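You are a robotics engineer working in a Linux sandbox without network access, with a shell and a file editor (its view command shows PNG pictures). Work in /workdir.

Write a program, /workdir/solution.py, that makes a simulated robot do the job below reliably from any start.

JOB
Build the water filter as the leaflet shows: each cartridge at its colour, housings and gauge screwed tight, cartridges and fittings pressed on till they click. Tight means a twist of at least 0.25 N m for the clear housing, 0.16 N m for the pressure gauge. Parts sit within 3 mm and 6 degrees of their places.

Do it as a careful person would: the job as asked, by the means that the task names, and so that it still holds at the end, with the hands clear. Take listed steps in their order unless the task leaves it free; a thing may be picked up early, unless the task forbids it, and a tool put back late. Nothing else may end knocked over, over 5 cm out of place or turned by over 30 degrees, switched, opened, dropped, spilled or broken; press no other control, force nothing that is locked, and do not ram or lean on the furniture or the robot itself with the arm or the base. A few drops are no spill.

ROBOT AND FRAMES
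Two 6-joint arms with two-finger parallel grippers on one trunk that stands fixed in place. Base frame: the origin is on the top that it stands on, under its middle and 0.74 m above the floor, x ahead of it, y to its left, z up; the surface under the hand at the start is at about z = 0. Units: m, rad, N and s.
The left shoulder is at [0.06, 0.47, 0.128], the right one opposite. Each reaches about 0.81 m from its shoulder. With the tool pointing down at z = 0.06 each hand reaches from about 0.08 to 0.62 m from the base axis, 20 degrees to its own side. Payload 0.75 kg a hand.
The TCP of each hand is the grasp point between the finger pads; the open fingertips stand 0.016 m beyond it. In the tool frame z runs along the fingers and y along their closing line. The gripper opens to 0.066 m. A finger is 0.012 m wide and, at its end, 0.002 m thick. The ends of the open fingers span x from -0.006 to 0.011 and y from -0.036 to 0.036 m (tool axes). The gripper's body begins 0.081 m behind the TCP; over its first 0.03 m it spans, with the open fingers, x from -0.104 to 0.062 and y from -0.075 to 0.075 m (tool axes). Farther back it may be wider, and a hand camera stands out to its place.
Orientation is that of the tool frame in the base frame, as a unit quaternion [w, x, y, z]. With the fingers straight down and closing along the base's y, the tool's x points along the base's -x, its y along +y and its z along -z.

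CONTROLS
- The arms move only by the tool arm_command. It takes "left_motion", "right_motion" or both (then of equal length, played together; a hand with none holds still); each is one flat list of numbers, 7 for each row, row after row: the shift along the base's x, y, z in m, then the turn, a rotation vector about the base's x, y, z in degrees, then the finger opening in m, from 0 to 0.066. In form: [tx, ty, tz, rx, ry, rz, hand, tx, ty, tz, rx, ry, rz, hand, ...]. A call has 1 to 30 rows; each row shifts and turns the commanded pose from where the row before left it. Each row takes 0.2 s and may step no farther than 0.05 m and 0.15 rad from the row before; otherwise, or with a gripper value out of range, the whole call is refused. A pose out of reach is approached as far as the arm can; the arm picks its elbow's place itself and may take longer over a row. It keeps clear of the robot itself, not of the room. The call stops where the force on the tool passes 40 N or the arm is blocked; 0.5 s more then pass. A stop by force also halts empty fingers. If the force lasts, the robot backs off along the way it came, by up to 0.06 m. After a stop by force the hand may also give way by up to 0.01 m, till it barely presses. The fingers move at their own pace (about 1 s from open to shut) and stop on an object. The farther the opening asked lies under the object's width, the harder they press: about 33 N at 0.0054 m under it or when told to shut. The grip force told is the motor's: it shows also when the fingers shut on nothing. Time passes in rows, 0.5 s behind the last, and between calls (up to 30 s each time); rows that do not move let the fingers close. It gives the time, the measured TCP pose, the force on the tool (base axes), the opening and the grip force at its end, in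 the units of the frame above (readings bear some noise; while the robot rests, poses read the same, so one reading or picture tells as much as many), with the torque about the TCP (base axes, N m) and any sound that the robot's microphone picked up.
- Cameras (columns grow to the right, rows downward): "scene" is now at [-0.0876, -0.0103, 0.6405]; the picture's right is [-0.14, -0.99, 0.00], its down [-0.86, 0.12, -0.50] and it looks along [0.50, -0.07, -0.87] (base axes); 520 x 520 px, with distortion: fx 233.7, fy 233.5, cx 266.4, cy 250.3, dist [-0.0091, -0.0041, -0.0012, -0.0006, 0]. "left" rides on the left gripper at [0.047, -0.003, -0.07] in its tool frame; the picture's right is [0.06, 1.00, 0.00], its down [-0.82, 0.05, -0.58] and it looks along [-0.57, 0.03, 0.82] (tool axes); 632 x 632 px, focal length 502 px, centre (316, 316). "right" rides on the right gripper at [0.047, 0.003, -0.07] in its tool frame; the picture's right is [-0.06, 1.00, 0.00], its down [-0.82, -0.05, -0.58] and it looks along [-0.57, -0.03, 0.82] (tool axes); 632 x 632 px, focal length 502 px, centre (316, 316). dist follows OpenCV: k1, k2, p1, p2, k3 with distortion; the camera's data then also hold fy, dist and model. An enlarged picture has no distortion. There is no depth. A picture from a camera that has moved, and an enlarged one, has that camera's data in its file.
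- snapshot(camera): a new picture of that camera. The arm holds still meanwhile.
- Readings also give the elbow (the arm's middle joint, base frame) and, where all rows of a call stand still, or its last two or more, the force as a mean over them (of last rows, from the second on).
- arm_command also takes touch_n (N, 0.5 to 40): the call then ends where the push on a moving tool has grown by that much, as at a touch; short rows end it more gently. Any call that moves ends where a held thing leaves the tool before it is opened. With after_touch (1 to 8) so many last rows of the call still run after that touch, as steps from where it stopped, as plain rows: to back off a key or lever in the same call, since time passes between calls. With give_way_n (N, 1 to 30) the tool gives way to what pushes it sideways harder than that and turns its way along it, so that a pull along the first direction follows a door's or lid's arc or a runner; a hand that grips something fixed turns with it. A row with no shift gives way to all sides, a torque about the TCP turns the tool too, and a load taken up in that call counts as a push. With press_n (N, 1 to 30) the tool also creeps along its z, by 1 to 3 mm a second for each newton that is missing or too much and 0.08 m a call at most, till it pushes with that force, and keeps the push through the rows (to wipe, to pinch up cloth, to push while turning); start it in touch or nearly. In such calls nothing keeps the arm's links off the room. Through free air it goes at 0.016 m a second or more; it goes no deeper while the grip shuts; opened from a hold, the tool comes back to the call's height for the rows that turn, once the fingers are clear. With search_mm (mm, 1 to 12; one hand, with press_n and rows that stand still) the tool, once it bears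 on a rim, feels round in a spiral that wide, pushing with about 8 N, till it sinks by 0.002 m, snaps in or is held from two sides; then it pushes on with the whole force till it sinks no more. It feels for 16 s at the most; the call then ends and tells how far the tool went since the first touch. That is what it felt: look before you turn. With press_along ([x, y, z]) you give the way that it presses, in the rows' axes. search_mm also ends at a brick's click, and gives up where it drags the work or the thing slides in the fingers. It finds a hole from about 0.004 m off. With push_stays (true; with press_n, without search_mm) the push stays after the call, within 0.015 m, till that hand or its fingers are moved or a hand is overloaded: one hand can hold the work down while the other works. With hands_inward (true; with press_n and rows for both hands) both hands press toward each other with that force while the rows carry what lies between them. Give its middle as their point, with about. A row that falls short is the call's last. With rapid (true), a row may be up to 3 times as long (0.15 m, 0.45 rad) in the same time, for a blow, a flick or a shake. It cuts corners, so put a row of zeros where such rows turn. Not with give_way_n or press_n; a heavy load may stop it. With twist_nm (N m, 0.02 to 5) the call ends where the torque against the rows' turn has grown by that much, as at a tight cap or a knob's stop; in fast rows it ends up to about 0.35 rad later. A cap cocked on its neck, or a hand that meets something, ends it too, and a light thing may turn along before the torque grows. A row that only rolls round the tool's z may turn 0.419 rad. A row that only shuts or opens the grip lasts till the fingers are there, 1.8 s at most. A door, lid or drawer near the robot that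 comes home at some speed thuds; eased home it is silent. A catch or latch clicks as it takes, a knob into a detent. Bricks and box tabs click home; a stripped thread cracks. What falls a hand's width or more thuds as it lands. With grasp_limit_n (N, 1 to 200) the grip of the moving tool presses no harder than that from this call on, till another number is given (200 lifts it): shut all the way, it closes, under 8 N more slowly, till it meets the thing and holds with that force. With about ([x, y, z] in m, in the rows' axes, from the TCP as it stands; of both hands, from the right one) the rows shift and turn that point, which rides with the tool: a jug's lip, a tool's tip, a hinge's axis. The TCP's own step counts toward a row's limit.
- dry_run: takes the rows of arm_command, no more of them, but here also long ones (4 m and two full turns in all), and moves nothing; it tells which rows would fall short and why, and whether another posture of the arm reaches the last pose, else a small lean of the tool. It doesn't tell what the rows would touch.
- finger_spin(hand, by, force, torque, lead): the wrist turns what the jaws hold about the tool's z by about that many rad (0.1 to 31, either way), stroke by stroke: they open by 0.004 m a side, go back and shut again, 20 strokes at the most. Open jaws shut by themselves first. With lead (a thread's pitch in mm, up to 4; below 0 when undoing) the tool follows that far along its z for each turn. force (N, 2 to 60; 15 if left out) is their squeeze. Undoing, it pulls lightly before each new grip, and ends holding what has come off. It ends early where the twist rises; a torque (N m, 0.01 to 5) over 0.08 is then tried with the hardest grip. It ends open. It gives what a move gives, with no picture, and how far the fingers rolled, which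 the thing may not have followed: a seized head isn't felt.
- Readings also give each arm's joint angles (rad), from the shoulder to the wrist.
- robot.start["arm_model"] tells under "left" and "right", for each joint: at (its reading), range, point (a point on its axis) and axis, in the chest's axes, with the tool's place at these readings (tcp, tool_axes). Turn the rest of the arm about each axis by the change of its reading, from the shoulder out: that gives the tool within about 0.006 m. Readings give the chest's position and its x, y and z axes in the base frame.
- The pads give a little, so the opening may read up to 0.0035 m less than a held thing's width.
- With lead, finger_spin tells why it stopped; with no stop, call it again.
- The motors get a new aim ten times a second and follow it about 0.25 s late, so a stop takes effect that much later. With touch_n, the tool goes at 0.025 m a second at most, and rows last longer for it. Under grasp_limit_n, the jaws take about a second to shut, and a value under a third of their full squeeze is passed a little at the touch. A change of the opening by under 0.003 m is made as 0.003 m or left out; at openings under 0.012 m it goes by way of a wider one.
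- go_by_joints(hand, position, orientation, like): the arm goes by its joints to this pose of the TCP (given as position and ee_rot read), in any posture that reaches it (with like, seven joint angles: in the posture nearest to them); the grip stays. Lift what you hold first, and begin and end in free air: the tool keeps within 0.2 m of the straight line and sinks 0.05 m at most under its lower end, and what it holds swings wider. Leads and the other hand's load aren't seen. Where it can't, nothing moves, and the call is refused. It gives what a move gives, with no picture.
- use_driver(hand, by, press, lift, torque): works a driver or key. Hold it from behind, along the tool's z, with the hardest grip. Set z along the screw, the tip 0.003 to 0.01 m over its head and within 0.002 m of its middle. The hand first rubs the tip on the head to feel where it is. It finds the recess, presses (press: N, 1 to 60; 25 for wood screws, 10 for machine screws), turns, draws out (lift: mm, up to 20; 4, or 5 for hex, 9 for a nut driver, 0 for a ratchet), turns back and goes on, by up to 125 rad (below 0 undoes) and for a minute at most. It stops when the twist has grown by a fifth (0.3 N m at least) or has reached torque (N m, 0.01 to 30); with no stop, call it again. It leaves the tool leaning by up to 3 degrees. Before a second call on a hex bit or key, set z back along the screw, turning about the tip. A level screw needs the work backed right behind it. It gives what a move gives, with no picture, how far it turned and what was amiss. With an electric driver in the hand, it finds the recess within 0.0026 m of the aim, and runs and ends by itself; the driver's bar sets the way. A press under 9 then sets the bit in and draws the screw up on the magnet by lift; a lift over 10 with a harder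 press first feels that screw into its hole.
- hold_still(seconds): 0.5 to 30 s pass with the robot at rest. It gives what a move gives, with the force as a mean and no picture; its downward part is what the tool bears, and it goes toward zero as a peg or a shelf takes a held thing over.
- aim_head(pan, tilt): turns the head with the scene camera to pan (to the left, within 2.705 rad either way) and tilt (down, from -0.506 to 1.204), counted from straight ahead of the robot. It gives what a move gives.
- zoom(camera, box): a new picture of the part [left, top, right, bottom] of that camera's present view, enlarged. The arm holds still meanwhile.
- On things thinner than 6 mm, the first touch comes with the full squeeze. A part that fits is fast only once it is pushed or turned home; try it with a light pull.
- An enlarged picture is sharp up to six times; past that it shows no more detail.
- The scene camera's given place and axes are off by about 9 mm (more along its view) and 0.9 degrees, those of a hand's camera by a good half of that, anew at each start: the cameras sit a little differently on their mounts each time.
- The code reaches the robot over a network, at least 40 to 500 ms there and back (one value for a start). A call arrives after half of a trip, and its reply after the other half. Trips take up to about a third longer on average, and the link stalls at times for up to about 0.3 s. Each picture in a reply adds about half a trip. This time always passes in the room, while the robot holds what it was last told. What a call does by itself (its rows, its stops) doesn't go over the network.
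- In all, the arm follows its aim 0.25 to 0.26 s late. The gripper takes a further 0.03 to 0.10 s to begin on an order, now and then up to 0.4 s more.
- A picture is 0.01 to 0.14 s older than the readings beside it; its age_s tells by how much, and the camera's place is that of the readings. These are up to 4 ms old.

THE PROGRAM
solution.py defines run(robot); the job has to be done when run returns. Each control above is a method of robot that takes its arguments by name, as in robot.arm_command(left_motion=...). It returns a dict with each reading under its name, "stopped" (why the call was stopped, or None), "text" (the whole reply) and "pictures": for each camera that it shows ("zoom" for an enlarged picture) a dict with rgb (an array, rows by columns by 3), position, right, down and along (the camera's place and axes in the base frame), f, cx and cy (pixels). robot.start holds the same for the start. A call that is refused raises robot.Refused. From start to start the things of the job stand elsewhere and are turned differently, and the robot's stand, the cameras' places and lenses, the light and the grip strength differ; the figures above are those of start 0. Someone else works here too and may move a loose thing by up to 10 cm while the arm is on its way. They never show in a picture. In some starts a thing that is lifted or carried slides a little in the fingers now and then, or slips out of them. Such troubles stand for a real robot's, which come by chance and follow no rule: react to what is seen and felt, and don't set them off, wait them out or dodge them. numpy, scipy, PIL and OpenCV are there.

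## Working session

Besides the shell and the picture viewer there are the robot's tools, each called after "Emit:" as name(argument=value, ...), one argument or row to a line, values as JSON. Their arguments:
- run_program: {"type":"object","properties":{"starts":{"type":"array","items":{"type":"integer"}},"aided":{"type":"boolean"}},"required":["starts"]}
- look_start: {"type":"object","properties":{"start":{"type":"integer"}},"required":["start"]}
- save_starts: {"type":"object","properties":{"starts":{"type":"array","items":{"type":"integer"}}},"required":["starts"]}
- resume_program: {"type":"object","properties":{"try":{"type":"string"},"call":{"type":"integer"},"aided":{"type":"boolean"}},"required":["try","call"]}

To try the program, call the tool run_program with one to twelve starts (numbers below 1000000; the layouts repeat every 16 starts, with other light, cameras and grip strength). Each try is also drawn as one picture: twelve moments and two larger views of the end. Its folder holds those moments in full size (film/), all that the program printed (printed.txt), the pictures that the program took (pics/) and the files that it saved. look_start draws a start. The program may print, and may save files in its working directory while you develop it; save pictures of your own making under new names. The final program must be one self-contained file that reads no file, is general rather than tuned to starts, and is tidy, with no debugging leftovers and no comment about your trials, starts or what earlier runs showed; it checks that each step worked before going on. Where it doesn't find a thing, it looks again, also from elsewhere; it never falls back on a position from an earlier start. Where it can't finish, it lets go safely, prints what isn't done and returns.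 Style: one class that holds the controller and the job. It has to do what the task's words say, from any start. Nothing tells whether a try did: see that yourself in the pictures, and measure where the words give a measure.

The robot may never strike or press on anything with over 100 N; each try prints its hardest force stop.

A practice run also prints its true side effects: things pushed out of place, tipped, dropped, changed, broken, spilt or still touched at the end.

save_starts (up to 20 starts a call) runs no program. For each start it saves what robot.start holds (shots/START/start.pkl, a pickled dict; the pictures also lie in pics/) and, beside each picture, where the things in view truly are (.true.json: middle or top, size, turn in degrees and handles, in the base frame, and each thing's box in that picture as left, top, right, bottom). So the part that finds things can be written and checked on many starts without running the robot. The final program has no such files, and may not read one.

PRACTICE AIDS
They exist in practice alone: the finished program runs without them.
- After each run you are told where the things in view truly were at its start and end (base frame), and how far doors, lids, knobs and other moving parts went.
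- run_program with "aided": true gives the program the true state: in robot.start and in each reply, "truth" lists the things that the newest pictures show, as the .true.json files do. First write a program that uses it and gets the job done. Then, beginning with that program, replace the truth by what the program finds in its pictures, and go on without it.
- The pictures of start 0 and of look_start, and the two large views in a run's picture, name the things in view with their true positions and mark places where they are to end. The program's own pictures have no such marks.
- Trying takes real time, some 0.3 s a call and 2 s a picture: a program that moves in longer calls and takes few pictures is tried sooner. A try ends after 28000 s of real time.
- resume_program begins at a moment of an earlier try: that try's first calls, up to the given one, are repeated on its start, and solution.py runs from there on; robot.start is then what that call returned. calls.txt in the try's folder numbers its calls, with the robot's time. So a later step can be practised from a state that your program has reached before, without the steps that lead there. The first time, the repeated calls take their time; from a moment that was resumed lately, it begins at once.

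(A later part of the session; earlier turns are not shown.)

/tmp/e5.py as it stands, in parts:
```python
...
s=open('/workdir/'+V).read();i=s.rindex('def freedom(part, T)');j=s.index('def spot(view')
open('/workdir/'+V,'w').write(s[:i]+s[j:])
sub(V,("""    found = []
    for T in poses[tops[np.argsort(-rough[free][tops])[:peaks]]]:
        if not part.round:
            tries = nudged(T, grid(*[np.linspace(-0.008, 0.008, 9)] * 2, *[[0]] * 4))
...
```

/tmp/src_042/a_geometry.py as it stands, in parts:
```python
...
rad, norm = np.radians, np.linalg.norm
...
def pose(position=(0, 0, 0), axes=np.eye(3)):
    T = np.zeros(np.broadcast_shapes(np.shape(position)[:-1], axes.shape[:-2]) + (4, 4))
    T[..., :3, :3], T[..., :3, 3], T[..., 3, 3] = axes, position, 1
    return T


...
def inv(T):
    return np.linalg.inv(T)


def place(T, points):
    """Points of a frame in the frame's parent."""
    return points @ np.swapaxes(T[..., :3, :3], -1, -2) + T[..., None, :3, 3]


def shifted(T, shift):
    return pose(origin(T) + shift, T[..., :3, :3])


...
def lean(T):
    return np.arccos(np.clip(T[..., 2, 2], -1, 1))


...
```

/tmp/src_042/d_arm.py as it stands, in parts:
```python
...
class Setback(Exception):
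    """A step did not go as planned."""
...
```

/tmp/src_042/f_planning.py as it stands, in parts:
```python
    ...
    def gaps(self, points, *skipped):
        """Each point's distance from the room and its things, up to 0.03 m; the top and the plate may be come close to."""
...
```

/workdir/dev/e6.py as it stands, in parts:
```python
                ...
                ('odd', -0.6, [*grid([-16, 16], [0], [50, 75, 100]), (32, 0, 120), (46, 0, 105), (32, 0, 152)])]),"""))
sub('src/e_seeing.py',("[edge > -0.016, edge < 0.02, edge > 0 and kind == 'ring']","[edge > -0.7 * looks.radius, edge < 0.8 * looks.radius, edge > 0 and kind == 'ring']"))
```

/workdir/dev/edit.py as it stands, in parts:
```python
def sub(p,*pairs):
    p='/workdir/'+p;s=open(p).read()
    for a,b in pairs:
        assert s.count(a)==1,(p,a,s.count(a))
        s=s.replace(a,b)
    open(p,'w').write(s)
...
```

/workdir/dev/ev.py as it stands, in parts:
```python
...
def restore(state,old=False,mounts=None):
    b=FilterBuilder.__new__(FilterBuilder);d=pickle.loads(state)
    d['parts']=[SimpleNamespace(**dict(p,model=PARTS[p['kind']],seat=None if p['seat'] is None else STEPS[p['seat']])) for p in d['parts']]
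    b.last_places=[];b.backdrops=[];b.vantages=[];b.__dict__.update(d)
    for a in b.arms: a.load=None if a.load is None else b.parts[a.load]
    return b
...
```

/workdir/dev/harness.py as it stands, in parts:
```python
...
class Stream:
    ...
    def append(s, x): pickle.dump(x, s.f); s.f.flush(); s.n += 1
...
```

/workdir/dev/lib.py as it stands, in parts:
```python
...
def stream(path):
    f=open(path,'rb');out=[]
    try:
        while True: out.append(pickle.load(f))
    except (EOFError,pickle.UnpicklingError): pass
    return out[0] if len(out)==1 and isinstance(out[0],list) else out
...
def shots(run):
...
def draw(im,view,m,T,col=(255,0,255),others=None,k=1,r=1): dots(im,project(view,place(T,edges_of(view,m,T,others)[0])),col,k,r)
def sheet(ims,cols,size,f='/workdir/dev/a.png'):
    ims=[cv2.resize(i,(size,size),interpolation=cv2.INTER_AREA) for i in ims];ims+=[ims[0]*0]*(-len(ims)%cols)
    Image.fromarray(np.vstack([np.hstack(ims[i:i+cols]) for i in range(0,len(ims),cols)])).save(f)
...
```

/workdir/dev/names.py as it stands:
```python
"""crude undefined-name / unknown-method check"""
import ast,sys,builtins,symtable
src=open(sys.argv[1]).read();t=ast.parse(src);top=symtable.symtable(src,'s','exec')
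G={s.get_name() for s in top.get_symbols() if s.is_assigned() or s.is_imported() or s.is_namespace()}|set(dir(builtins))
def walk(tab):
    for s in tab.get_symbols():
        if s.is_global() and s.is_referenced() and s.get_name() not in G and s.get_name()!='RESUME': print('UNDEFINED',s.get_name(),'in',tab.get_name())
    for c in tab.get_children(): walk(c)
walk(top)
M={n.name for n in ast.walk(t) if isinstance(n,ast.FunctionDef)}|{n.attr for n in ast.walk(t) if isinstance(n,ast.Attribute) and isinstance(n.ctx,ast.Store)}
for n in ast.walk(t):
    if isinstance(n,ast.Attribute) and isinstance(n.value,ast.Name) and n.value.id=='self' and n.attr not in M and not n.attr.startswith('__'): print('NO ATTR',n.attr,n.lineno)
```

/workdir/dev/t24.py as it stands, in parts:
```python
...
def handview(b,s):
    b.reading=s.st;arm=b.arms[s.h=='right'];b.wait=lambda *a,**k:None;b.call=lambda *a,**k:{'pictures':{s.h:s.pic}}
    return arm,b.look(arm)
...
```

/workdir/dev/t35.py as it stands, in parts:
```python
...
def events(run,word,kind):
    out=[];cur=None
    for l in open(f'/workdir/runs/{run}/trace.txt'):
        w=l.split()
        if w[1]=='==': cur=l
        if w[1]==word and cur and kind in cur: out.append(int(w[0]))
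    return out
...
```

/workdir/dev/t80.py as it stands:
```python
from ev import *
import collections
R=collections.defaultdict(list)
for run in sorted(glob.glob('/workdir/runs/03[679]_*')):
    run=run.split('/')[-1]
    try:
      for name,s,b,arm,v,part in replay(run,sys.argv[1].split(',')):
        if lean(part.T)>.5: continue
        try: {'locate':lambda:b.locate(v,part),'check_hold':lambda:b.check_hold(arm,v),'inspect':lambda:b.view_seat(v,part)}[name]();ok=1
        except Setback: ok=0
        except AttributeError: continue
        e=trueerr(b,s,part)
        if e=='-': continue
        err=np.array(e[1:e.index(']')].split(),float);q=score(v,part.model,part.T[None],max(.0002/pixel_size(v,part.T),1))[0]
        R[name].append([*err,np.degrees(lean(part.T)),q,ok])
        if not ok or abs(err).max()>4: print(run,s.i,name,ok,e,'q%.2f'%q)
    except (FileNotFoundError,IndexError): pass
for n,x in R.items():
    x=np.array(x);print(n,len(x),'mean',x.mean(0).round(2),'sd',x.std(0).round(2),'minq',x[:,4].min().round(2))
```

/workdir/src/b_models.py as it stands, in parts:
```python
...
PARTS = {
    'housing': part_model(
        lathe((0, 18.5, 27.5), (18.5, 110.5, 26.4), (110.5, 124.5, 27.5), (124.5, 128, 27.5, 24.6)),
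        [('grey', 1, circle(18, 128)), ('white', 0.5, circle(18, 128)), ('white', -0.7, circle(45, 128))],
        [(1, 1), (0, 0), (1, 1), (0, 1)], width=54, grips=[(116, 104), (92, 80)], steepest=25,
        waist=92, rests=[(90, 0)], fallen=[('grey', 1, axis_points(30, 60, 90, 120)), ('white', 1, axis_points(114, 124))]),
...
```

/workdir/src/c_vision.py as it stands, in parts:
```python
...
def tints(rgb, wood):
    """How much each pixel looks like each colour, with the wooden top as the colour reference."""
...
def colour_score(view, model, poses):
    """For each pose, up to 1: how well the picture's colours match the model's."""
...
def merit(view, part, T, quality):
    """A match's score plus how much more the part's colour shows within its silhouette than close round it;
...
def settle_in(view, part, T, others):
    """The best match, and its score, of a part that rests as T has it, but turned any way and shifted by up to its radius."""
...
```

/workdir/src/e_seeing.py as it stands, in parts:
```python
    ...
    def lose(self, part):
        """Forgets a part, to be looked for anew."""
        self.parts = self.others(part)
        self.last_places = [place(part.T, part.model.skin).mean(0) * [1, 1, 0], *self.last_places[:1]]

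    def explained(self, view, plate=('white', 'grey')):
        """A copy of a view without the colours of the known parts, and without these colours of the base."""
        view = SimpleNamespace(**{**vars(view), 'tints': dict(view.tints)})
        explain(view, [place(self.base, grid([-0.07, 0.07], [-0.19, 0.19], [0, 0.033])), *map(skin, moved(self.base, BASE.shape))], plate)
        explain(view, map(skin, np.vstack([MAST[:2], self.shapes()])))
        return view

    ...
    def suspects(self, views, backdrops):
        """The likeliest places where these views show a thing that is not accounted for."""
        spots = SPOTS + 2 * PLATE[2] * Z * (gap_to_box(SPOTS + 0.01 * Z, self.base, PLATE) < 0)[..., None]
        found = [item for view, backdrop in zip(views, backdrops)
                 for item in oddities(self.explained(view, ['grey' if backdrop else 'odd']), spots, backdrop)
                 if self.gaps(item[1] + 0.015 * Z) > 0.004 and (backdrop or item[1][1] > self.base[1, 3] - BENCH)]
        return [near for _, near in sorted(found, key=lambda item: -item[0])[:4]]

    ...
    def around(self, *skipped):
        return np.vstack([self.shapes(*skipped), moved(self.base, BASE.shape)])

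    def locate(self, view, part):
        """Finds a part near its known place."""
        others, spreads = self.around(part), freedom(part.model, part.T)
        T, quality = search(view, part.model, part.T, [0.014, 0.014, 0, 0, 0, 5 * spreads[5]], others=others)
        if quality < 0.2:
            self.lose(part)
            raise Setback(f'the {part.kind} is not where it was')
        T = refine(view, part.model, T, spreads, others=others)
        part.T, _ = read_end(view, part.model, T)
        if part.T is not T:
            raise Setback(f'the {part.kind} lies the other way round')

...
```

```bash
cd /workdir/dev; cat t90.py; cat lib.py; cat harness.py | head -120; cat mk.sh
```

```text
from ev import *
ims=[]
W=[('042_start178',(118,121,127,138,164)),('042_start172',(105,140,143,169)),('042_start181',(122,125)),('042_start171',(205,199)),('040_start146',(945,1046)),('040_start147',(1031,1154)),('040_start148',(1087,1237))]
for run,want in W:
    S={s.i:s for s in shots(run)};seen=set()
    for name,i,pi,state in stream(f'/workdir/runs/{run}/events.pkl'):
        if i in want and i not in seen:
            seen.add(i);b=restore(state);arm,v=handview(b,S[i]);im=v.rgb.copy();m=PARTS['spout'];t=time.process_time()
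            if name=='locate':
                p=b.parts[pi];T,q=search(v,m,p.T,[.014,.014,0,0,0,.25],others=b.around(p));o='q%.2f'%q;draw(im,v,m,T,r=2)
            else:
                b.backdrops=[1];b.missing=lambda:['spout'];C=[]
                eye=origin(v.T);ax=v.T[:3,2];near=(eye-ax*eye[2]/ax[2])
                for n in [near]+b.suspects([v],[None]): C+=[(w,p,n) for w,p in b.candidates(v,n)]
                C.sort(key=lambda c:-c[0]);o=' '.join('L%.0f:%.2f'%(np.degrees(lean(p.T)),w) for w,p,n in C[:3])
                if C: draw(im,v,m,C[0][1].T,r=2)
            print(run[-3:],i,o,'%.0fs'%(time.process_time()-t),end=' | ',flush=True)
            ims.append(label(im,f'{run[-3:]}:{i} {o[:9]}'))
sheet(ims,5,280)
import sys,glob,pickle,time,re;sys.path.insert(0,'/workdir/dev')
exec(''.join(open(f).read() for f in sorted(glob.glob(__import__('os').environ.get('SRC','/workdir/src')+'/*.py'))))
from PIL import Image
np.set_printoptions(precision=4,suppress=True,linewidth=170)
def unpack(r):
    if isinstance(r,str): return r
    d=dict(r);d['pictures']={c:dict(p,rgb=cv2.imdecode(p['rgb'],1)) for c,p in r['pictures'].items()};return d
def stream(path):
    f=open(path,'rb');out=[]
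    try:
        while True: out.append(pickle.load(f))
    except (EOFError,pickle.UnpicklingError): pass
    return out[0] if len(out)==1 and isinstance(out[0],list) else out
def load(run): return stream(glob.glob(f'/workdir/runs/{run}/log.pkl')[0])
def readpose(d,h): return pose(d[h+'_position'],Rotation.from_quat(np.roll(d[h+'_ee_rot'],-1)).as_matrix())
def shots(run):
    st={};out=[]
    for i,(name,kw,r) in enumerate(load(run)):
        if isinstance(r,str): continue
        st.update(r)
        if name in('snapshot','zoom'):
            p=list(unpack(r)['pictures'].values())[0];h=kw['camera']
            out.append(SimpleNamespace(i=i,name=name,h=h,pic=p,truth=r.get('truth'),st=dict(st),read=readpose(st,h) if h!='scene' else None))
    return out
def dots(im,px,col=(255,0,255),k=1,r=1):
    for u in px: cv2.circle(im,tuple(((u+.5)*k).clip(-9999,9999).astype(int).tolist()),r,col,-1)
def draw(im,view,m,T,col=(255,0,255),others=None,k=1,r=1): dots(im,project(view,place(T,edges_of(view,m,T,others)[0])),col,k,r)
def sheet(ims,cols,size,f='/workdir/dev/a.png'):
    ims=[cv2.resize(i,(size,size),interpolation=cv2.INTER_AREA) for i in ims];ims+=[ims[0]*0]*(-len(ims)%cols)
    Image.fromarray(np.vstack([np.hstack(ims[i:i+cols]) for i in range(0,len(ims),cols)])).save(f)
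def label(im,t): cv2.putText(im,t,(4,22),0,.75,(255,255,0),2);return im
def attach(P,shape):
    d=np.stack([abs(gap_to_shape(P,shape[j:j+1])) for j in range(len(shape))],1);j=d.argmin(1);s=shape[j]
    ax=s[:,3:6]-s[:,:3];t=((P-s[:,:3])*ax).sum(1)/(ax*ax).sum(1);u=P-s[:,:3]-t[:,None]*ax;r=norm(u,axis=1)
    return j,t,u/r[:,None],(s[:,8]>0)&(abs(r-s[:,8])<1e-4),d.min(1)<1e-4
def rebuild(at,shape):
    j,t,u,bore,on=at;s=shape[j];r=np.where(bore,s[:,8],s[:,6]+t*(s[:,7]-s[:,6]))
    return s[:,:3]+t[:,None]*(s[:,3:6]-s[:,:3])+r[:,None]*u

about_z=lambda a:about(Z,a)
wrap=lambda a:(a+np.pi)%(2*np.pi)-np.pi
def plot(series,w=750,h=190,grid_=.5):
    im=np.full((h,w,3),255,'u1');lo=min(np.min(s) for s,_ in series)-.05;hi=max(np.max(s) for s,_ in series)+.05
    Y_=lambda v:((hi-np.asarray(v))/(hi-lo)*(h-1)).astype(int)
    for g in np.arange(np.ceil(lo/grid_)*grid_,hi,grid_): cv2.line(im,(0,int(Y_(g))),(w,int(Y_(g))),(215,215,215),1)
    for s,c in series:
        P=np.c_[np.linspace(3,w-3,len(s)).astype(int),Y_(s)];cv2.polylines(im,[P.astype('i4')],False,c,1,cv2.LINE_AA)
        for p in P: cv2.circle(im,tuple(p.tolist()),1,c,-1)
    cv2.rectangle(im,(0,0),(w-1,h-1),(0,0,0),1);return im


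import pickle, time, traceback, os, copy
np.set_printoptions(precision=4, suppress=True, linewidth=150)
class Stream:
    def __init__(s, name): s.f = open(name, 'wb'); s.n = 0
    def append(s, x): pickle.dump(x, s.f); s.f.flush(); s.n += 1
    def __len__(s): return s.n
class Recorder:
    def __init__(s, robot): s._r = robot; s.log = Stream('log.pkl'); s.start = robot.start; s.Refused = robot.Refused; s.log.append(('start', {}, s.pack(robot.start))); s.truth = robot.start.get('truth')
    def pack(s, r):
        d = dict(r); d['pictures'] = {c: dict(p, rgb=cv2.imencode('.png', p['rgb'])[1]) for c, p in r.get('pictures', {}).items()}; return d
    def __getattr__(s, name):
        def f(**kw):
            try: r = getattr(s._r, name)(**kw)
            except s.Refused as e: s.log.append((name, kw, str(e))); raise
            s.log.append((name, kw, s.pack(r)))
            if r.get('pictures'): s.truth = r.get('truth')
            h = [l for l in r['text'].split('\n') if l.startswith(('heard', 'stopped', 'fingers rolled')) or 'first touch' in l or 'out of reach' in l]
            if h: LOG('   ', name[:4], '|'.join(x.replace('stopped in row', 'row').replace('tool went since the first touch', 'went')[:95] for x in h))
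            return r
        return f
_TR = open('trace.txt', 'w'); _S = SimpleNamespace(rec=None, states={}, off=0)
def LOG(*a): print(len(_S.rec.log) - 1 + _S.off, *a, file=_TR, flush=True)
_NAME = {'gauge': 'pressure gauge', 'knob': 'blue knob', 'wheel': 'yellow month wheel', 'elbow': 'inlet elbow', 'ring': 'red seal ring', 'housing': 'clear housing', 'spout': 'swan neck spout'}
def mm(v): return '[' + ' '.join('%.1f' % (1000 * x) for x in v) + ']'
def terr(b, part, T=None):
    T = part.T if T is None else T
    B = pose([min((.265, .315, .365), key=lambda x: abs(x - _S.B0[0, 3])), min((0, -.05), key=lambda y: abs(y - _S.B0[1, 3])), 0]); T = B @ inv(_S.B0) @ T
    c = place(T, np.array([{'elbow': .0075, 'spout': .0255}.get(part.kind, 0), 0, part.model.skin[:, 2].max() / 2 + .0003 * (part.kind == 'ring')]))[0]
    L = [t for t in _S.rec.truth or [] if t['name'] == _NAME.get(part.kind, part.kind)]
    if not L: return f'at{mm(c)} lean{np.degrees(lean(T)):.0f}'
    t = min(L, key=lambda t: norm(c - t['centre']))
    return f"err{mm(c - t['centre'])} lean{np.degrees(lean(T)):.0f}/{t.get('tilt')}" + ('' if part.model.round else f" dyaw{(np.degrees(heading(T[:3, 0])) - t['yaw'] + (180 if part.kind == 'spout' else 0)) % 360 - 180:.1f}")
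def traced(name, fmt):
    f = getattr(FilterBuilder, name)
    def g(self, *a, **k):
        _S.q = []; r = f(self, *a, **k)
        try: LOG(' ', name, fmt(self, r, *a, **k), *['q%.2f' % q for q in _S.q[-1:]])
        except Exception as e: LOG(name, 'fmt failed', repr(e))
        return r
    setattr(FilterBuilder, name, g)
def _q(f):
    def g(*a, **k): r = f(*a, **k); _S.q.append(r[1]); return r
    return g
_S.q = []; search = _q(search); fit = _q(fit); _S.events = Stream('events.pkl')
traced('locate', lambda b, r, v, p: terr(b, p))
traced('check_hold', lambda b, r, a, v: terr(b, a.load) + f' w{b.width(a):.4f}')
traced('base_in', lambda b, r, v: mm(origin(r) - origin(_S.B0)))
traced('find_base', lambda b, r: setattr(_S, 'B0', b.base) or '')
traced('inspect', lambda b, r, a, p: f'rel{mm(origin(r))} ' + terr(b, p) + ('' if p.model.round else f' yaw{np.degrees(heading(r[:3, 0])):.1f}'))
traced('settle', lambda b, r, *a, **k: mm(r))
traced('plan', lambda b, p, s: f"{p.arm.hand} {s.kind} at {p.part.T[:2, 3].round(3)} tilt{np.degrees(np.pi - lean(p.part.T @ p.grip.T)):.0f} c{p.cost:.1f} {'seat' if p.seat else f'relay{p.target[:2, 3].round(2)} L{np.degrees(lean(p.part.T)):.0f}>{np.degrees(lean(p.target)):.0f} t{np.degrees(np.pi - lean(p.target @ p.grip.T)):.0f}'}")
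_ex = FilterBuilder.examine
def _examine(self, near, doubtful=None):
    old = list(self.parts); _ex(self, near, doubtful)
    LOG('  examine', near[:2].round(2), doubtful.kind if doubtful else '', [p.kind + ' ' + terr(self, p) + ' seat' * bool(p.seat) for p in self.parts if not any(p is o for o in old)])
FilterBuilder.examine = _examine
traced('calibrate', lambda b, r, a: f'{a.hand} {np.degrees(a.errors[0]).round(1)} {mm(a.errors[1, :3])} {mm(a.errors[2, :3])}')
traced('survey', lambda b, r, *a: f'missing {b.missing()}')
traced('follow_base', lambda b, r: mm(origin(b.base) - origin(_S.B0)))
traced('tighten', lambda b, r, a, t: f'{r} {b.twist(a):.2f}')
def _dump(self):
    d = {k: v for k, v in self.__dict__.items() if k not in ('robot', 'reading', 'parts', 'arms', 'backdrops')}
    d['backdrops'] = []
    d['parts'] = [dict(vars(p), model=None, seat=None if p.seat is None else [s is p.seat for s in STEPS].index(True)) for p in self.parts]
    d['arms'] = [SimpleNamespace(**dict(vars(a), load=None if a.load is None else [p is a.load for p in self.parts].index(True))) for a in self.arms]
    d['B0'] = _S.B0
    return pickle.dumps(d)
def _evented(name):
    f = getattr(FilterBuilder, name)
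    def g(self, *a):
        part = [i for i, p in enumerate(self.parts) for x in a if x is p]
        _S.events.append((name, len(_S.rec.log) - 1 + 2 * (name == 'inspect'), part[0] if part else None, _dump(self)))
        return f(self, *a)
    setattr(FilterBuilder, name, g)
for _n in ('locate', 'check_hold', 'inspect', 'base_in', 'identify'): _evented(_n)
_adv = FilterBuilder.advance
def _advance(self, seat):
    _S.states[len(_S.rec.log) - 1 + _S.off] = _dump(self)
    pickle.dump(_S.states, open('states.pkl', 'wb'))
    if len(_S.states) == 1: pickle.dump(self.backdrops, open('backdrops.pkl', 'wb'))
    LOG('==', seat.kind, 't%.0f cpu%.0f' % (self.reading['t'], time.process_time()))
    try: _adv(self, seat)
    except Setback as e: LOG('SETBACK', e); raise
FilterBuilder.advance = _advance
if 'RESUME' in globals():
    def _prepare(self):
        d = pickle.loads(pickle.load(open(f'/workdir/runs/{RESUME[0]}/states.pkl', 'rb'))[RESUME[1]]); _S.off = RESUME[1]
        d['parts'] = [SimpleNamespace(**dict(p, model=PARTS[p['kind']], seat=None if p['seat'] is None else STEPS[p['seat']])) for p in d['parts']]
        self.__dict__.update(d); _S.B0 = d['B0']; self.backdrops = pickle.load(open(f'/workdir/runs/{RESUME[0]}/backdrops.pkl', 'rb'))
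    FilterBuilder.prepare = _prepare
_run = run
def run(robot):
    _S.rec = rec = Recorder(robot); t = time.process_time()
    try: _run(rec)
    except Exception: print(traceback.format_exc()[-700:])
#!/bin/bash
# mk.sh [extra python lines] [experiment file] -> dev solution with harness
cd /workdir; (cat src/*.py; echo; echo "$1"; cat dev/harness.py; [ -n "$2" ] && cat "$2") > solution.py; mkdir -p /tmp/chk; cd /tmp/chk; python /workdir/solution.py && python /workdir/dev/names.py /workdir/solution.py && wc -l /workdir/solution.py
```

View /workdir/dev/a.png

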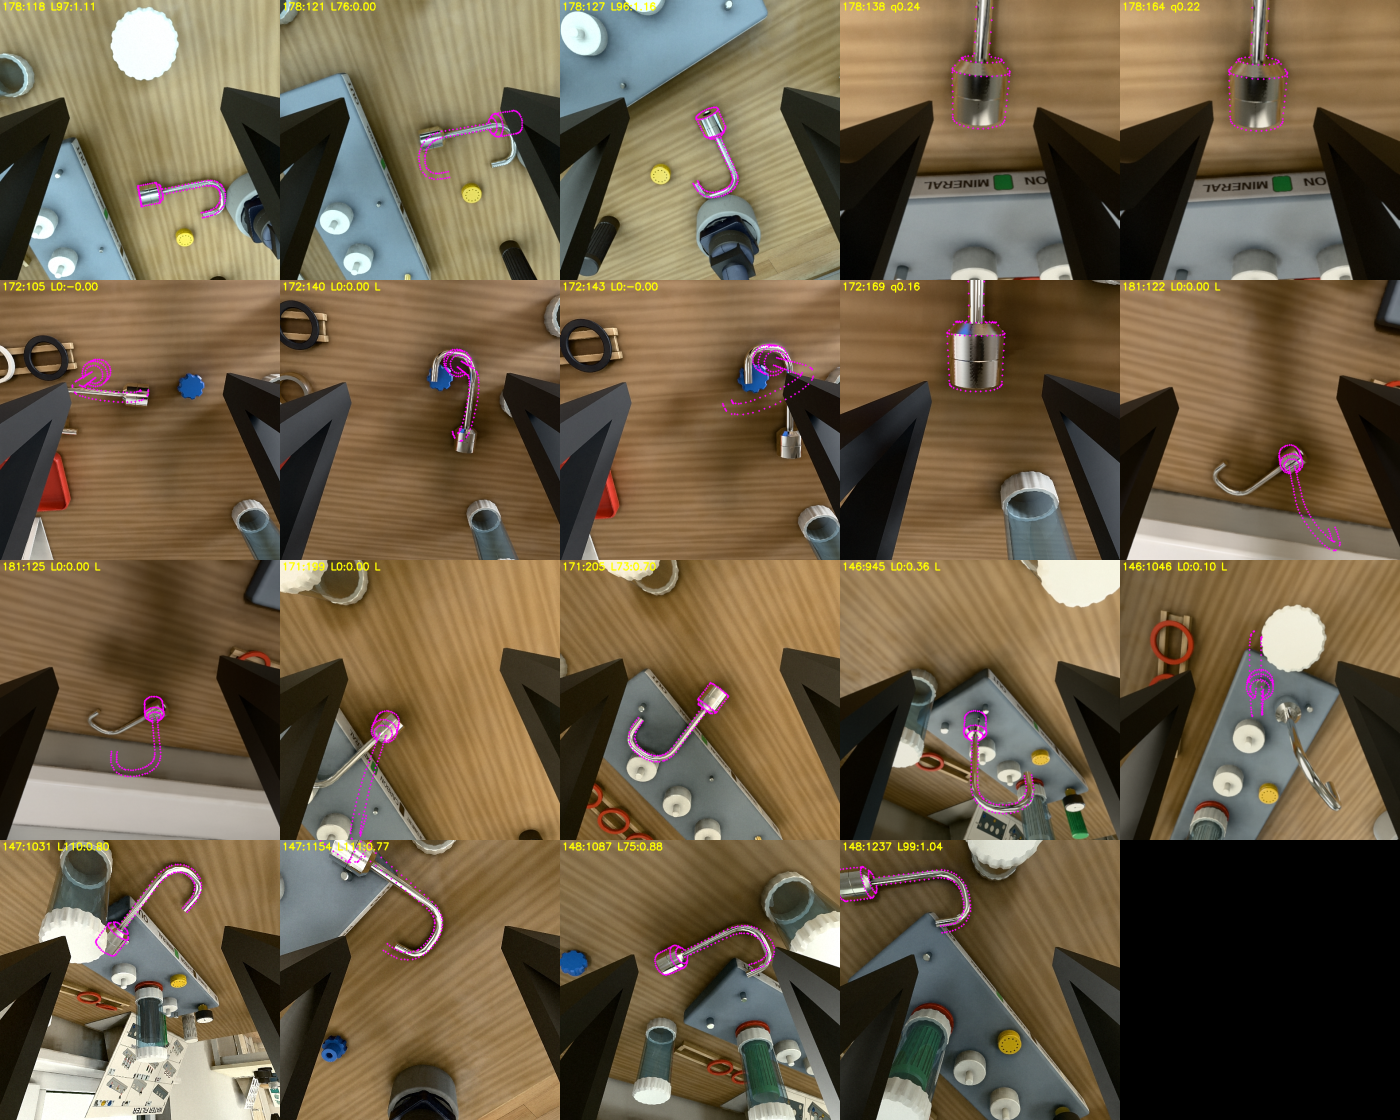

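```bash
cd /workdir/dev; cat ev.py; cat > t91.py <<'E'
from ev import *
ims=[];C=[]
W=[('042_start178',(121,138)),('042_start172',(105,140,169)),('042_start181',(122,125))]
for run,want in W:
    S={s.i:s for s in shots(run)};seen=set()
    for name,i,pi,state in stream(f'/workdir/runs/{run}/events.pkl'):
        if i in want and i not in seen:
            seen.add(i);b=restore(state);arm,v=handview(b,S[i])
            tr=[t for t in S[i].truth if 'spout' in t['name']]
            print(run,i,name,tr and {k:tr[0][k] for k in tr[0] if k not in('name','box','handles')})
            e=b.explained(v,['wood','odd'])
            ims+= [v.rgb.copy(),np.repeat((255*e.tints['odd']*v.open)[...,None],3,2).astype('u1')]
sheet(ims,4,400)
E
python t91.py
```

```text
from t35 import *
def restore(state,old=False,mounts=None):
    b=FilterBuilder.__new__(FilterBuilder);d=pickle.loads(state)
    d['parts']=[SimpleNamespace(**dict(p,model=PARTS[p['kind']],seat=None if p['seat'] is None else STEPS[p['seat']])) for p in d['parts']]
    b.last_places=[];b.backdrops=[];b.vantages=[];b.__dict__.update(d)
    for a in b.arms: a.load=None if a.load is None else b.parts[a.load]
    return b
def replay(run,kinds=None,names=('locate','check_hold','inspect'),only=None):
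    S={s.i:s for s in shots(run)}
    for name,i,pi,state in stream(f'/workdir/runs/{run}/events.pkl'):
        if name not in names or i not in S or (only and i not in only): continue
        b=restore(state);s=S[i];arm=b.arms[s.h=='right'];part=arm.load if pi is None else b.parts[pi]
        if kinds and (part is None or part.kind not in kinds): continue
        if run[:3]=='032':
            m=(inv(s.read)@make_view(s.pic).T)[:3,:3];arm.errors[1]=np.r_[m.T@arm.errors[1,:3],m.T@arm.errors[1,3:]]
        arm,v=handview(b,s)
        yield name,s,b,arm,v,part
def apply(name,b,arm,v,part):
    try: {'locate':lambda:b.locate(v,part),'check_hold':lambda:b.check_hold(arm,v),'inspect':lambda:b.inspect(arm,part)}[name]();return True
    except Setback: return False
def trueerr(b,s,part):
    B=pose([min((.265,.315,.365),key=lambda x:abs(x-b.B0[0,3])),min((0,-.05),key=lambda y:abs(y-b.B0[1,3])),0]);T=B@inv(b.B0)@part.T
    c=place(T,np.array([{'elbow':.0075,'spout':.0255}.get(part.kind,0),0,part.model.skin[:,2].max()/2]))[0]
    L=[t for t in s.truth or [] if t['name']==NAME.get(part.kind,part.kind)]
    if not L: return '-'
    t=min(L,key=lambda t:norm(c-t['centre']));return f"{(1e3*(c-t['centre'])).round(1)} L{np.degrees(lean(T)):.0f}/{t.get('tilt')}"
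if __name__=='__main__':
    ims=[]
    for run in sys.argv[2:]:
        for name,s,b,arm,v,part in replay(run,sys.argv[1].split(',')):
            ok=apply(name,b,arm,v,part);q=score(v,part.model,part.T[None],max(.0002/pixel_size(v,part.T),1))[0]
            print(run[4:],s.i,name[:5],ok or 'FAIL',trueerr(b,s,part),'q%.2f'%q)
            s.pic['rgb']=(np.exp(v.shade)-25).clip(0,255).astype('u1')
            ims.append(label(tile(s,v,part.model,[(part.T,(255,0,255))]),f'{s.i} {q:.2f}'))
    sheet(ims[::max(len(ims)//12,1)][:12],4,330)
042_start178 121 identify {'centre': [0.115, -0.035, 0.011], 'size': [0.083, 0.032, 0.141], 'yaw': 83.0, 'tilt': 96, 'foot_top_z': [-0.012, 0.035]}
042_start178 138 locate {'centre': [0.115, -0.035, 0.011], 'size': [0.083, 0.032, 0.141], 'yaw': 83.0, 'tilt': 96, 'foot_top_z': [-0.012, 0.035]}
042_start172 105 identify {'centre': [0.34, -0.554, 0.016], 'size': [0.083, 0.032, 0.141], 'yaw': -10.0, 'tilt': 90, 'foot_top_z': [0.0, 0.033]}
042_start172 140 identify {'centre': [0.35, -0.398, 0.021], 'size': [0.083, 0.032, 0.141], 'yaw': -95.0, 'tilt': 98, 'foot_top_z': [-0.021, 0.064]}
042_start172 169 locate {'centre': [0.35, -0.398, 0.021], 'size': [0.083, 0.032, 0.141], 'yaw': -95.0, 'tilt': 98, 'foot_top_z': [-0.021, 0.064]}
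042_start181 122 identify {'centre': [0.614, -0.35, 0.011], 'size': [0.083, 0.032, 0.141], 'yaw': -125.0, 'tilt': 96, 'foot_top_z': [-0.012, 0.035]}
042_start181 125 identify {'centre': [0.614, -0.35, 0.011], 'size': [0.083, 0.032, 0.141], 'yaw': -125.0, 'tilt': 96, 'foot_top_z': [-0.012, 0.035]}
```

View /workdir/dev/a.png

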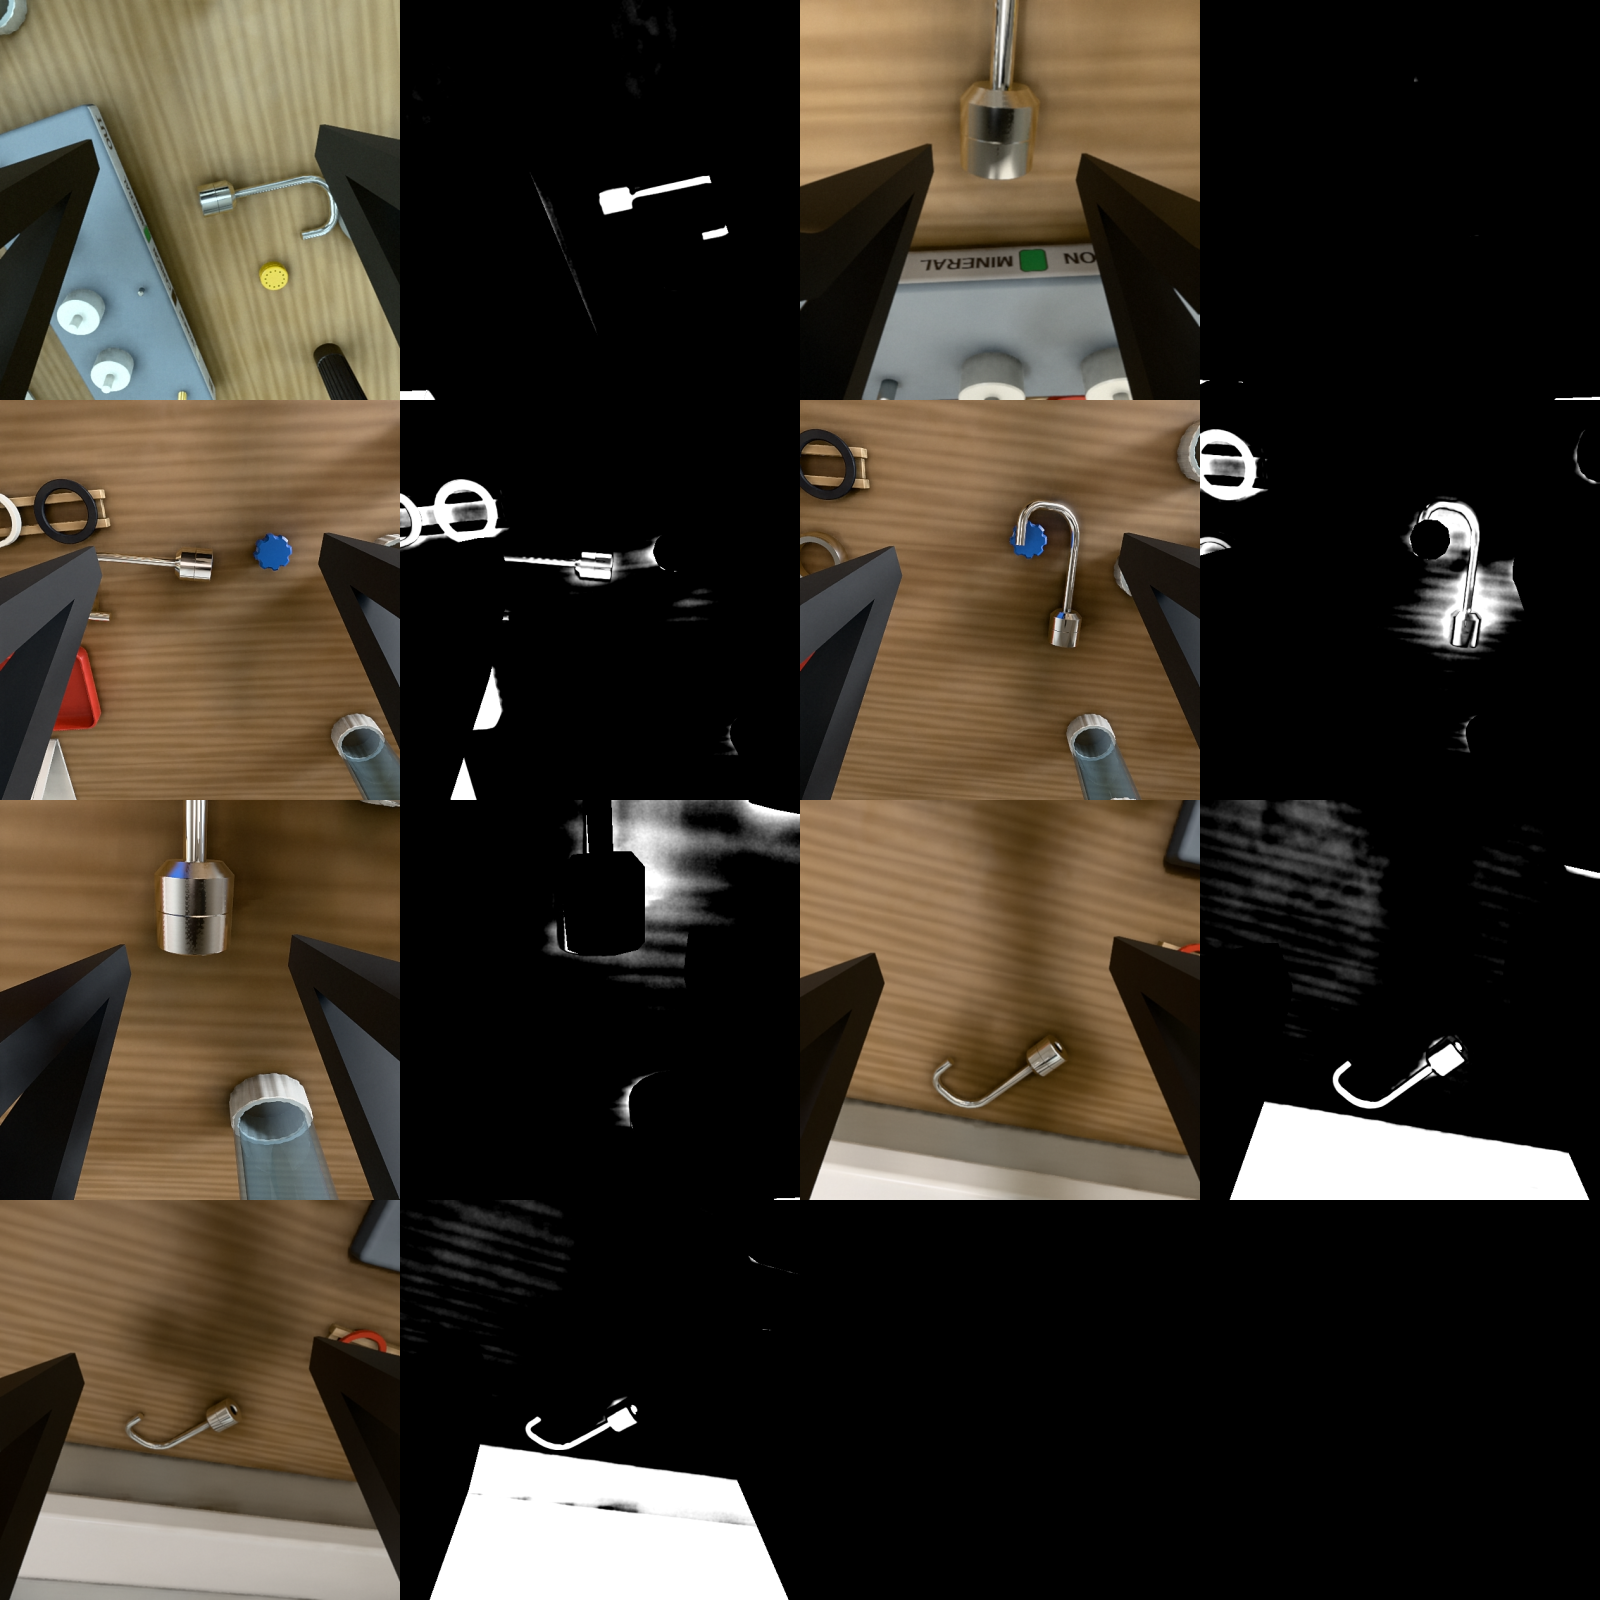

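```bash
cd /workdir/dev; cat > t92.py <<'E'
from ev import *
ims=[];C=[]
W=[('042_start178',(118,121,127)),('042_start172',(105,140,143)),('042_start181',(122,125))]
m=PARTS['spout']
for run,want in W:
    S={s.i:s for s in shots(run)};seen=set()
    for name,i,pi,state in stream(f'/workdir/runs/{run}/events.pkl'):
        if i in want and i not in seen:
            seen.add(i);b=restore(state);arm,v=handview(b,S[i])
            tr=[t for t in S[i].truth if 'spout' in t['name']][0]
            B=pose([min((.265,.315,.365),key=lambda x:abs(x-b.B0[0,3])),min((0,-.05),key=lambda y:abs(y-b.B0[1,3])),0])
            c=place(b.B0@inv(B),np.array(tr['centre']))[0]
            e=b.explained(v,['wood','odd']);im=v.rgb.copy();R=[]
            for rest in m.rests[1:]:
                t=time.process_time()
                T,q=settle_in(e,m,shifted(rest,[*c[:2],0]),b.around())
                R.append((q,T,time.process_time()-t))
            q,T,dt=max(R,key=lambda r:r[0])
            print(run[-3:],i,'q',[round(r[0],2) for r in R],'col %.2f merit %.2f gap %.4f'%(colour_score(e,m,T[None])[0],merit(e,m,T,max(q,.34)),b.gaps(place(T,m.skin)).min()),'sus',[ (1e3*(s-c)[:2]).round() for s in b.suspects([v],[None])],'%.1fs'%dt)
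            draw(im,v,m,T,r=2);ims.append(im)
sheet(ims,4,400)
E
python t92.py
```

```text
178 118 q [np.float64(0.13), np.float64(0.23), np.float64(0.12), np.float64(0.51), np.float64(0.01), np.float64(0.14)] col 0.95 merit 1.10 gap 0.0029 sus [array([ 54., -28.]), array([364.,  72.]), array([-56.,  27.])] 0.6s
178 121 q [np.float64(-0.06), np.float64(0.27), np.float64(0.05), np.float64(0.47), np.float64(0.07), np.float64(0.22)] col 0.99 merit 0.00 gap 0.0004 sus [array([ 49., -28.]), array([-26., -23.]), array([-36.,  37.])] 0.7s
178 127 q [np.float64(-0.02), np.float64(0.19), np.float64(0.12), np.float64(0.53), np.float64(0.15), np.float64(0.27)] col 0.88 merit 1.16 gap 0.0020 sus [array([ 44., -33.]), array([-76., 352.]), array([-111.,   82.]), array([-51.,  32.])] 0.7s
172 105 q [np.float64(0.28), np.float64(0.02), np.float64(0.44), np.float64(0.04), np.float64(0.18), np.float64(0.18)] col 0.82 merit 0.00 gap 0.0190 sus [array([-9., 53.]), array([-19., 108.])] 0.7s
172 140 q [np.float64(0.15), np.float64(0.02), np.float64(0.31), np.float64(0.03), np.float64(0.11), np.float64(0.02)] col 0.34 merit 0.43 gap 0.0025 sus [array([30., 37.]), array([-50.,   2.])] 0.7s
172 143 q [np.float64(0.2), np.float64(0.03), np.float64(0.44), np.float64(0.11), np.float64(0.41), np.float64(0.09)] col 0.74 merit 0.00 gap 0.0029 sus [array([45.,  7.]), array([-55.,   7.])] 0.7s
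181 122 q [np.float64(0.13), np.float64(0.13), np.float64(0.38), np.float64(0.72), np.float64(0.23), np.float64(0.52)] col 0.96 merit 1.26 gap -0.0171 sus [array([-20.,  51.]), array([-225., -109.]), array([-160.,  -59.]), array([-225., -154.])] 0.7s
181 125 q [np.float64(0.05), np.float64(0.09), np.float64(0.4), np.float64(0.64), np.float64(0.22), np.float64(0.54)] col 0.85 merit 1.18 gap -0.0153 sus [array([-20.,  51.])] 0.6s
```

View /workdir/dev/a.png

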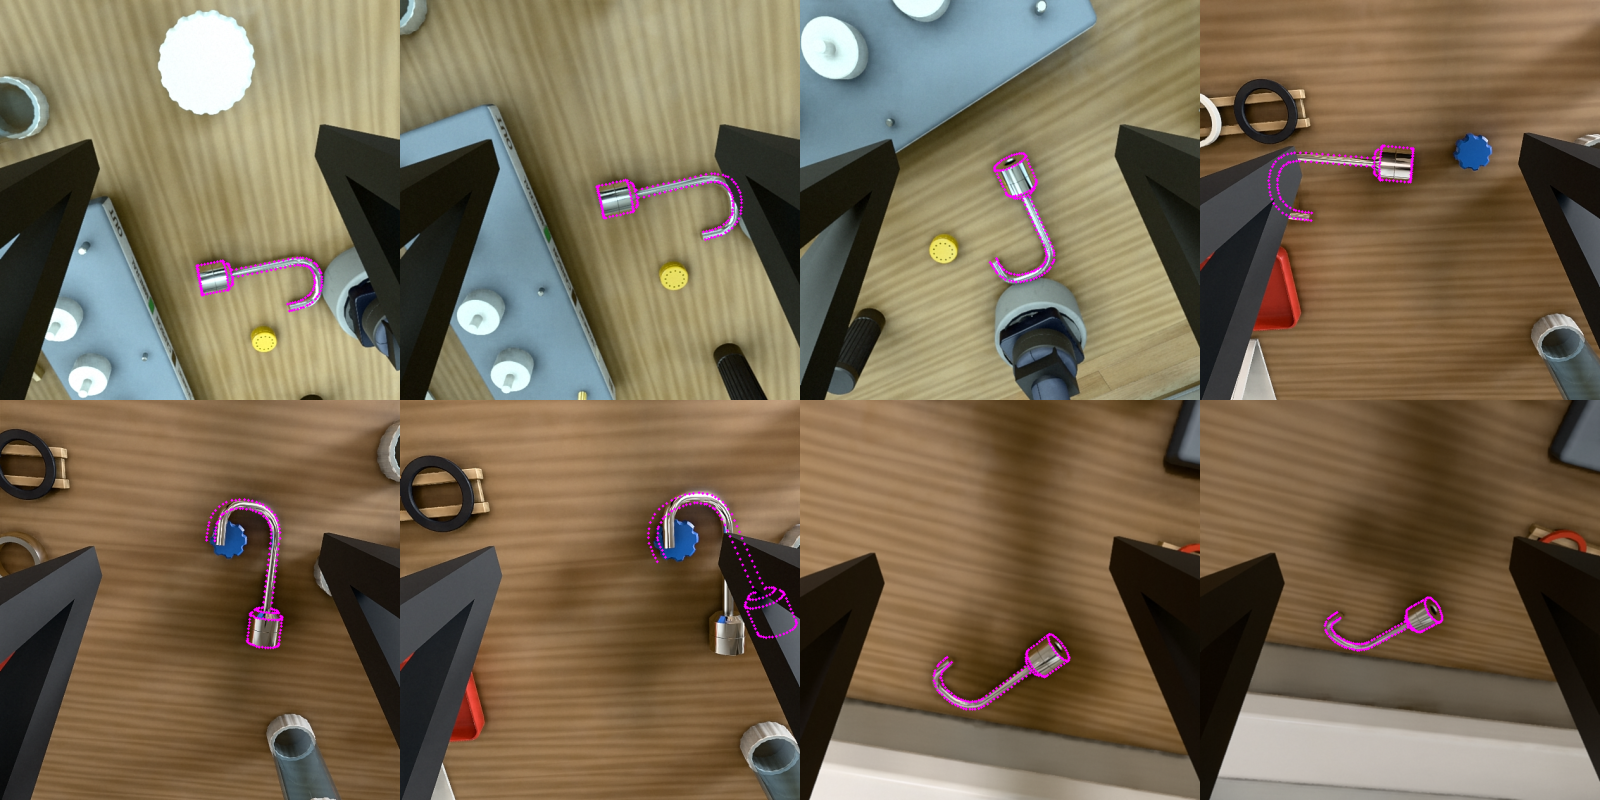

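```bash
cd /workdir/dev; cat > e7.py <<'E'
from edit import *
sub('e_seeing.py', "        if quality < 0.2:\n            self.lose(part)\n            raise Setback(f'the {part.kind} is not where it was')", "        if quality < (0.1 if lean(part.T) > rad(15) else 0.2):\n            self.lose(part)\n            raise Setback(f'the {part.kind} is not where it was')")
E
head -20 edit.py; python e7.py; grep -n "0.1 if lean" ../src/e_seeing.py
(time python t64.py 0 2 > /tmp/t64.out 2>&1) 2>/tmp/t64.time & (time python t80.py spout > /tmp/t80.out 2>&1) 2> /tmp/t80.time; wait; tail -c 2500 /tmp/t64.out; tail -c 1500 /tmp/t80.out; cat /tmp/t64.time /tmp/t80.time
```

```text
def sub(p,*pairs):
    p='/workdir/'+p;s=open(p).read()
    for a,b in pairs:
        assert s.count(a)==1,(p,a,s.count(a))
        s=s.replace(a,b)
    open(p,'w').write(s)
def redef(p,name,new):
    import re
    p='/workdir/'+p;s=open(p).read()
    m=re.search(r'^( *)def '+name+r'\(.*?\n(?=\n*(?:\1\S|\S|\Z))',s,re.S|re.M)
    i=m.start();ind=len(m.group(1));L=s[i:].split('\n');k=1
    while k<len(L) and (not L[k].strip() or len(L[k])-len(L[k].lstrip())>ind): k+=1
    while not L[k-1].strip(): k-=1
    open(p,'w').write(s[:i]+(new.strip('\n')+'\n' if new else '')+'\n'.join(L[k+(not new):]))
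129 gauge 90 miss0 sus[18, 503, 541] 0.3s id 0.6s gauge L93 e[-0.  3. -1.]
Traceback (most recent call last):
  File "/workdir/dev/t64.py", line 24, in <module>
    n=len(b.parts);b.identify(develop(d.view),near);t2=time.process_time()
                   ~~~~~~~~~~^^^^^^^^^^^^^^^^^^^^^^
  File "<string>", line 1164, in identify
  File "<string>", line 1191, in look_over
  File "<string>", line 947, in look_from
  File "<string>", line 1318, in travel
  File "<string>", line 811, in tool
  File "<string>", line 808, in joints
  File "<string>", line 804, in read
AttributeError: 'FilterBuilder' object has no attribute 'reading'
037_start113 875 locate 0 [ -55.5 -376.7  -33.9] L0/0 q-0.55
037_start115 1363 locate 0 [143.  347.9 -33.9] L0/0 q-0.12
037_start115 1422 locate 0 [  -8.2 -408.2  -33.9] L0/0 q-0.60
037_start122 856 locate 0 [36.   3.1 59.1] L0/96 q-0.23
037_start122 888 locate 0 [279.6 525.1  59.1] L0/96 q-0.33
037_start122 956 locate 0 [43.9 41.4 59.1] L0/96 q-0.28
037_start122 959 locate 0 [38.7 49.9 58.1] L0/96 q0.01
037_start122 1026 locate 0 [67.2 44.  59.1] L0/96 q-0.32
037_start122 1099 locate 0 [64.4 44.6 59.1] L0/96 q-0.36
037_start122 1145 locate 0 [15.6 31.2 59.1] L0/96 q-0.02
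037_start122 1148 locate 0 [24.8 33.3 58.6] L0/96 q0.03
037_start125 1223 inspect 1 [94.8 -6.8 65.4] L0/114 q-0.08
037_start125 1262 locate 0 [-53.9 -25.7  39.1] L0/114 q-0.18
037_start125 1324 locate 1 [260.9 295.5  37.2] L0/114 q0.23
037_start125 1363 locate 0 [-63.  -33.2  39.1] L0/114 q-0.23
locate 25 mean [32.03 22.88 19.59  0.01  0.11  0.48] sd [ 81.32 177.93  32.29   0.03   0.41   0.5 ] minq -0.6
inspect 7 mean [12.49 -0.9   8.39  0.11  0.33  1.  ] sd [33.61  2.42 23.3   0.05  0.23  0.  ] minq -0.08
check_hold 16 mean [-0.73  1.5   1.3   1.15  0.42  1.  ] sd [1.6  1.26 1.05 1.04 0.06 0.  ] minq 0.34

real	0m3.691s
user	0m3.069s
sys	0m0.501s

real	1m24.577s
user	1m20.791s
sys	0m3.122sTraceback (most recent call last):
  File "/workdir/dev/e7.py", line 2, in <module>
    sub('e_seeing.py', "        if quality < 0.2:\n            self.lose(part)\n            raise Setback(f'the {part.kind} is not where it was')", "        if quality < (0.1 if lean(part.T) > rad(15) else 0.2):\n            self.lose(part)\n            raise Setback(f'the {part.kind} is not where it was')")
    ~~~^^^^^^^^^^^^^^^^^^^^^^^^^^^^^^^^^^^^^^^^^^^^^^^^^^^^^^^^^^^^^^^^^^^^^^^^^^^^^^^^^^^^^^^^^^^^^^^^^^^^^^^^^^^^^^^^^^^^^^^^^^^^^^^^^^^^^^^^^^^^^^^^^^^^^^^^^^^^^^^^^^^^^^^^^^^^^^^^^^^^^^^^^^^^^^^^^^^^^^^^^^^^^^^^^^^^^^^^^^^^^^^^^^^^^^^^^^^^^^^^^^^^^^^^^^^^^^^^^^^^^^^^^^^^^^^^^^^^^^^^^^^^^^^^^^^^^^^^^^^^^^
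  File "/workdir/dev/edit.py", line 2, in sub
    p='/workdir/'+p;s=open(p).read()
                      ~~~~^^^
FileNotFoundError: [Errno 2] No such file or directory: '/workdir/e_seeing.py'
```

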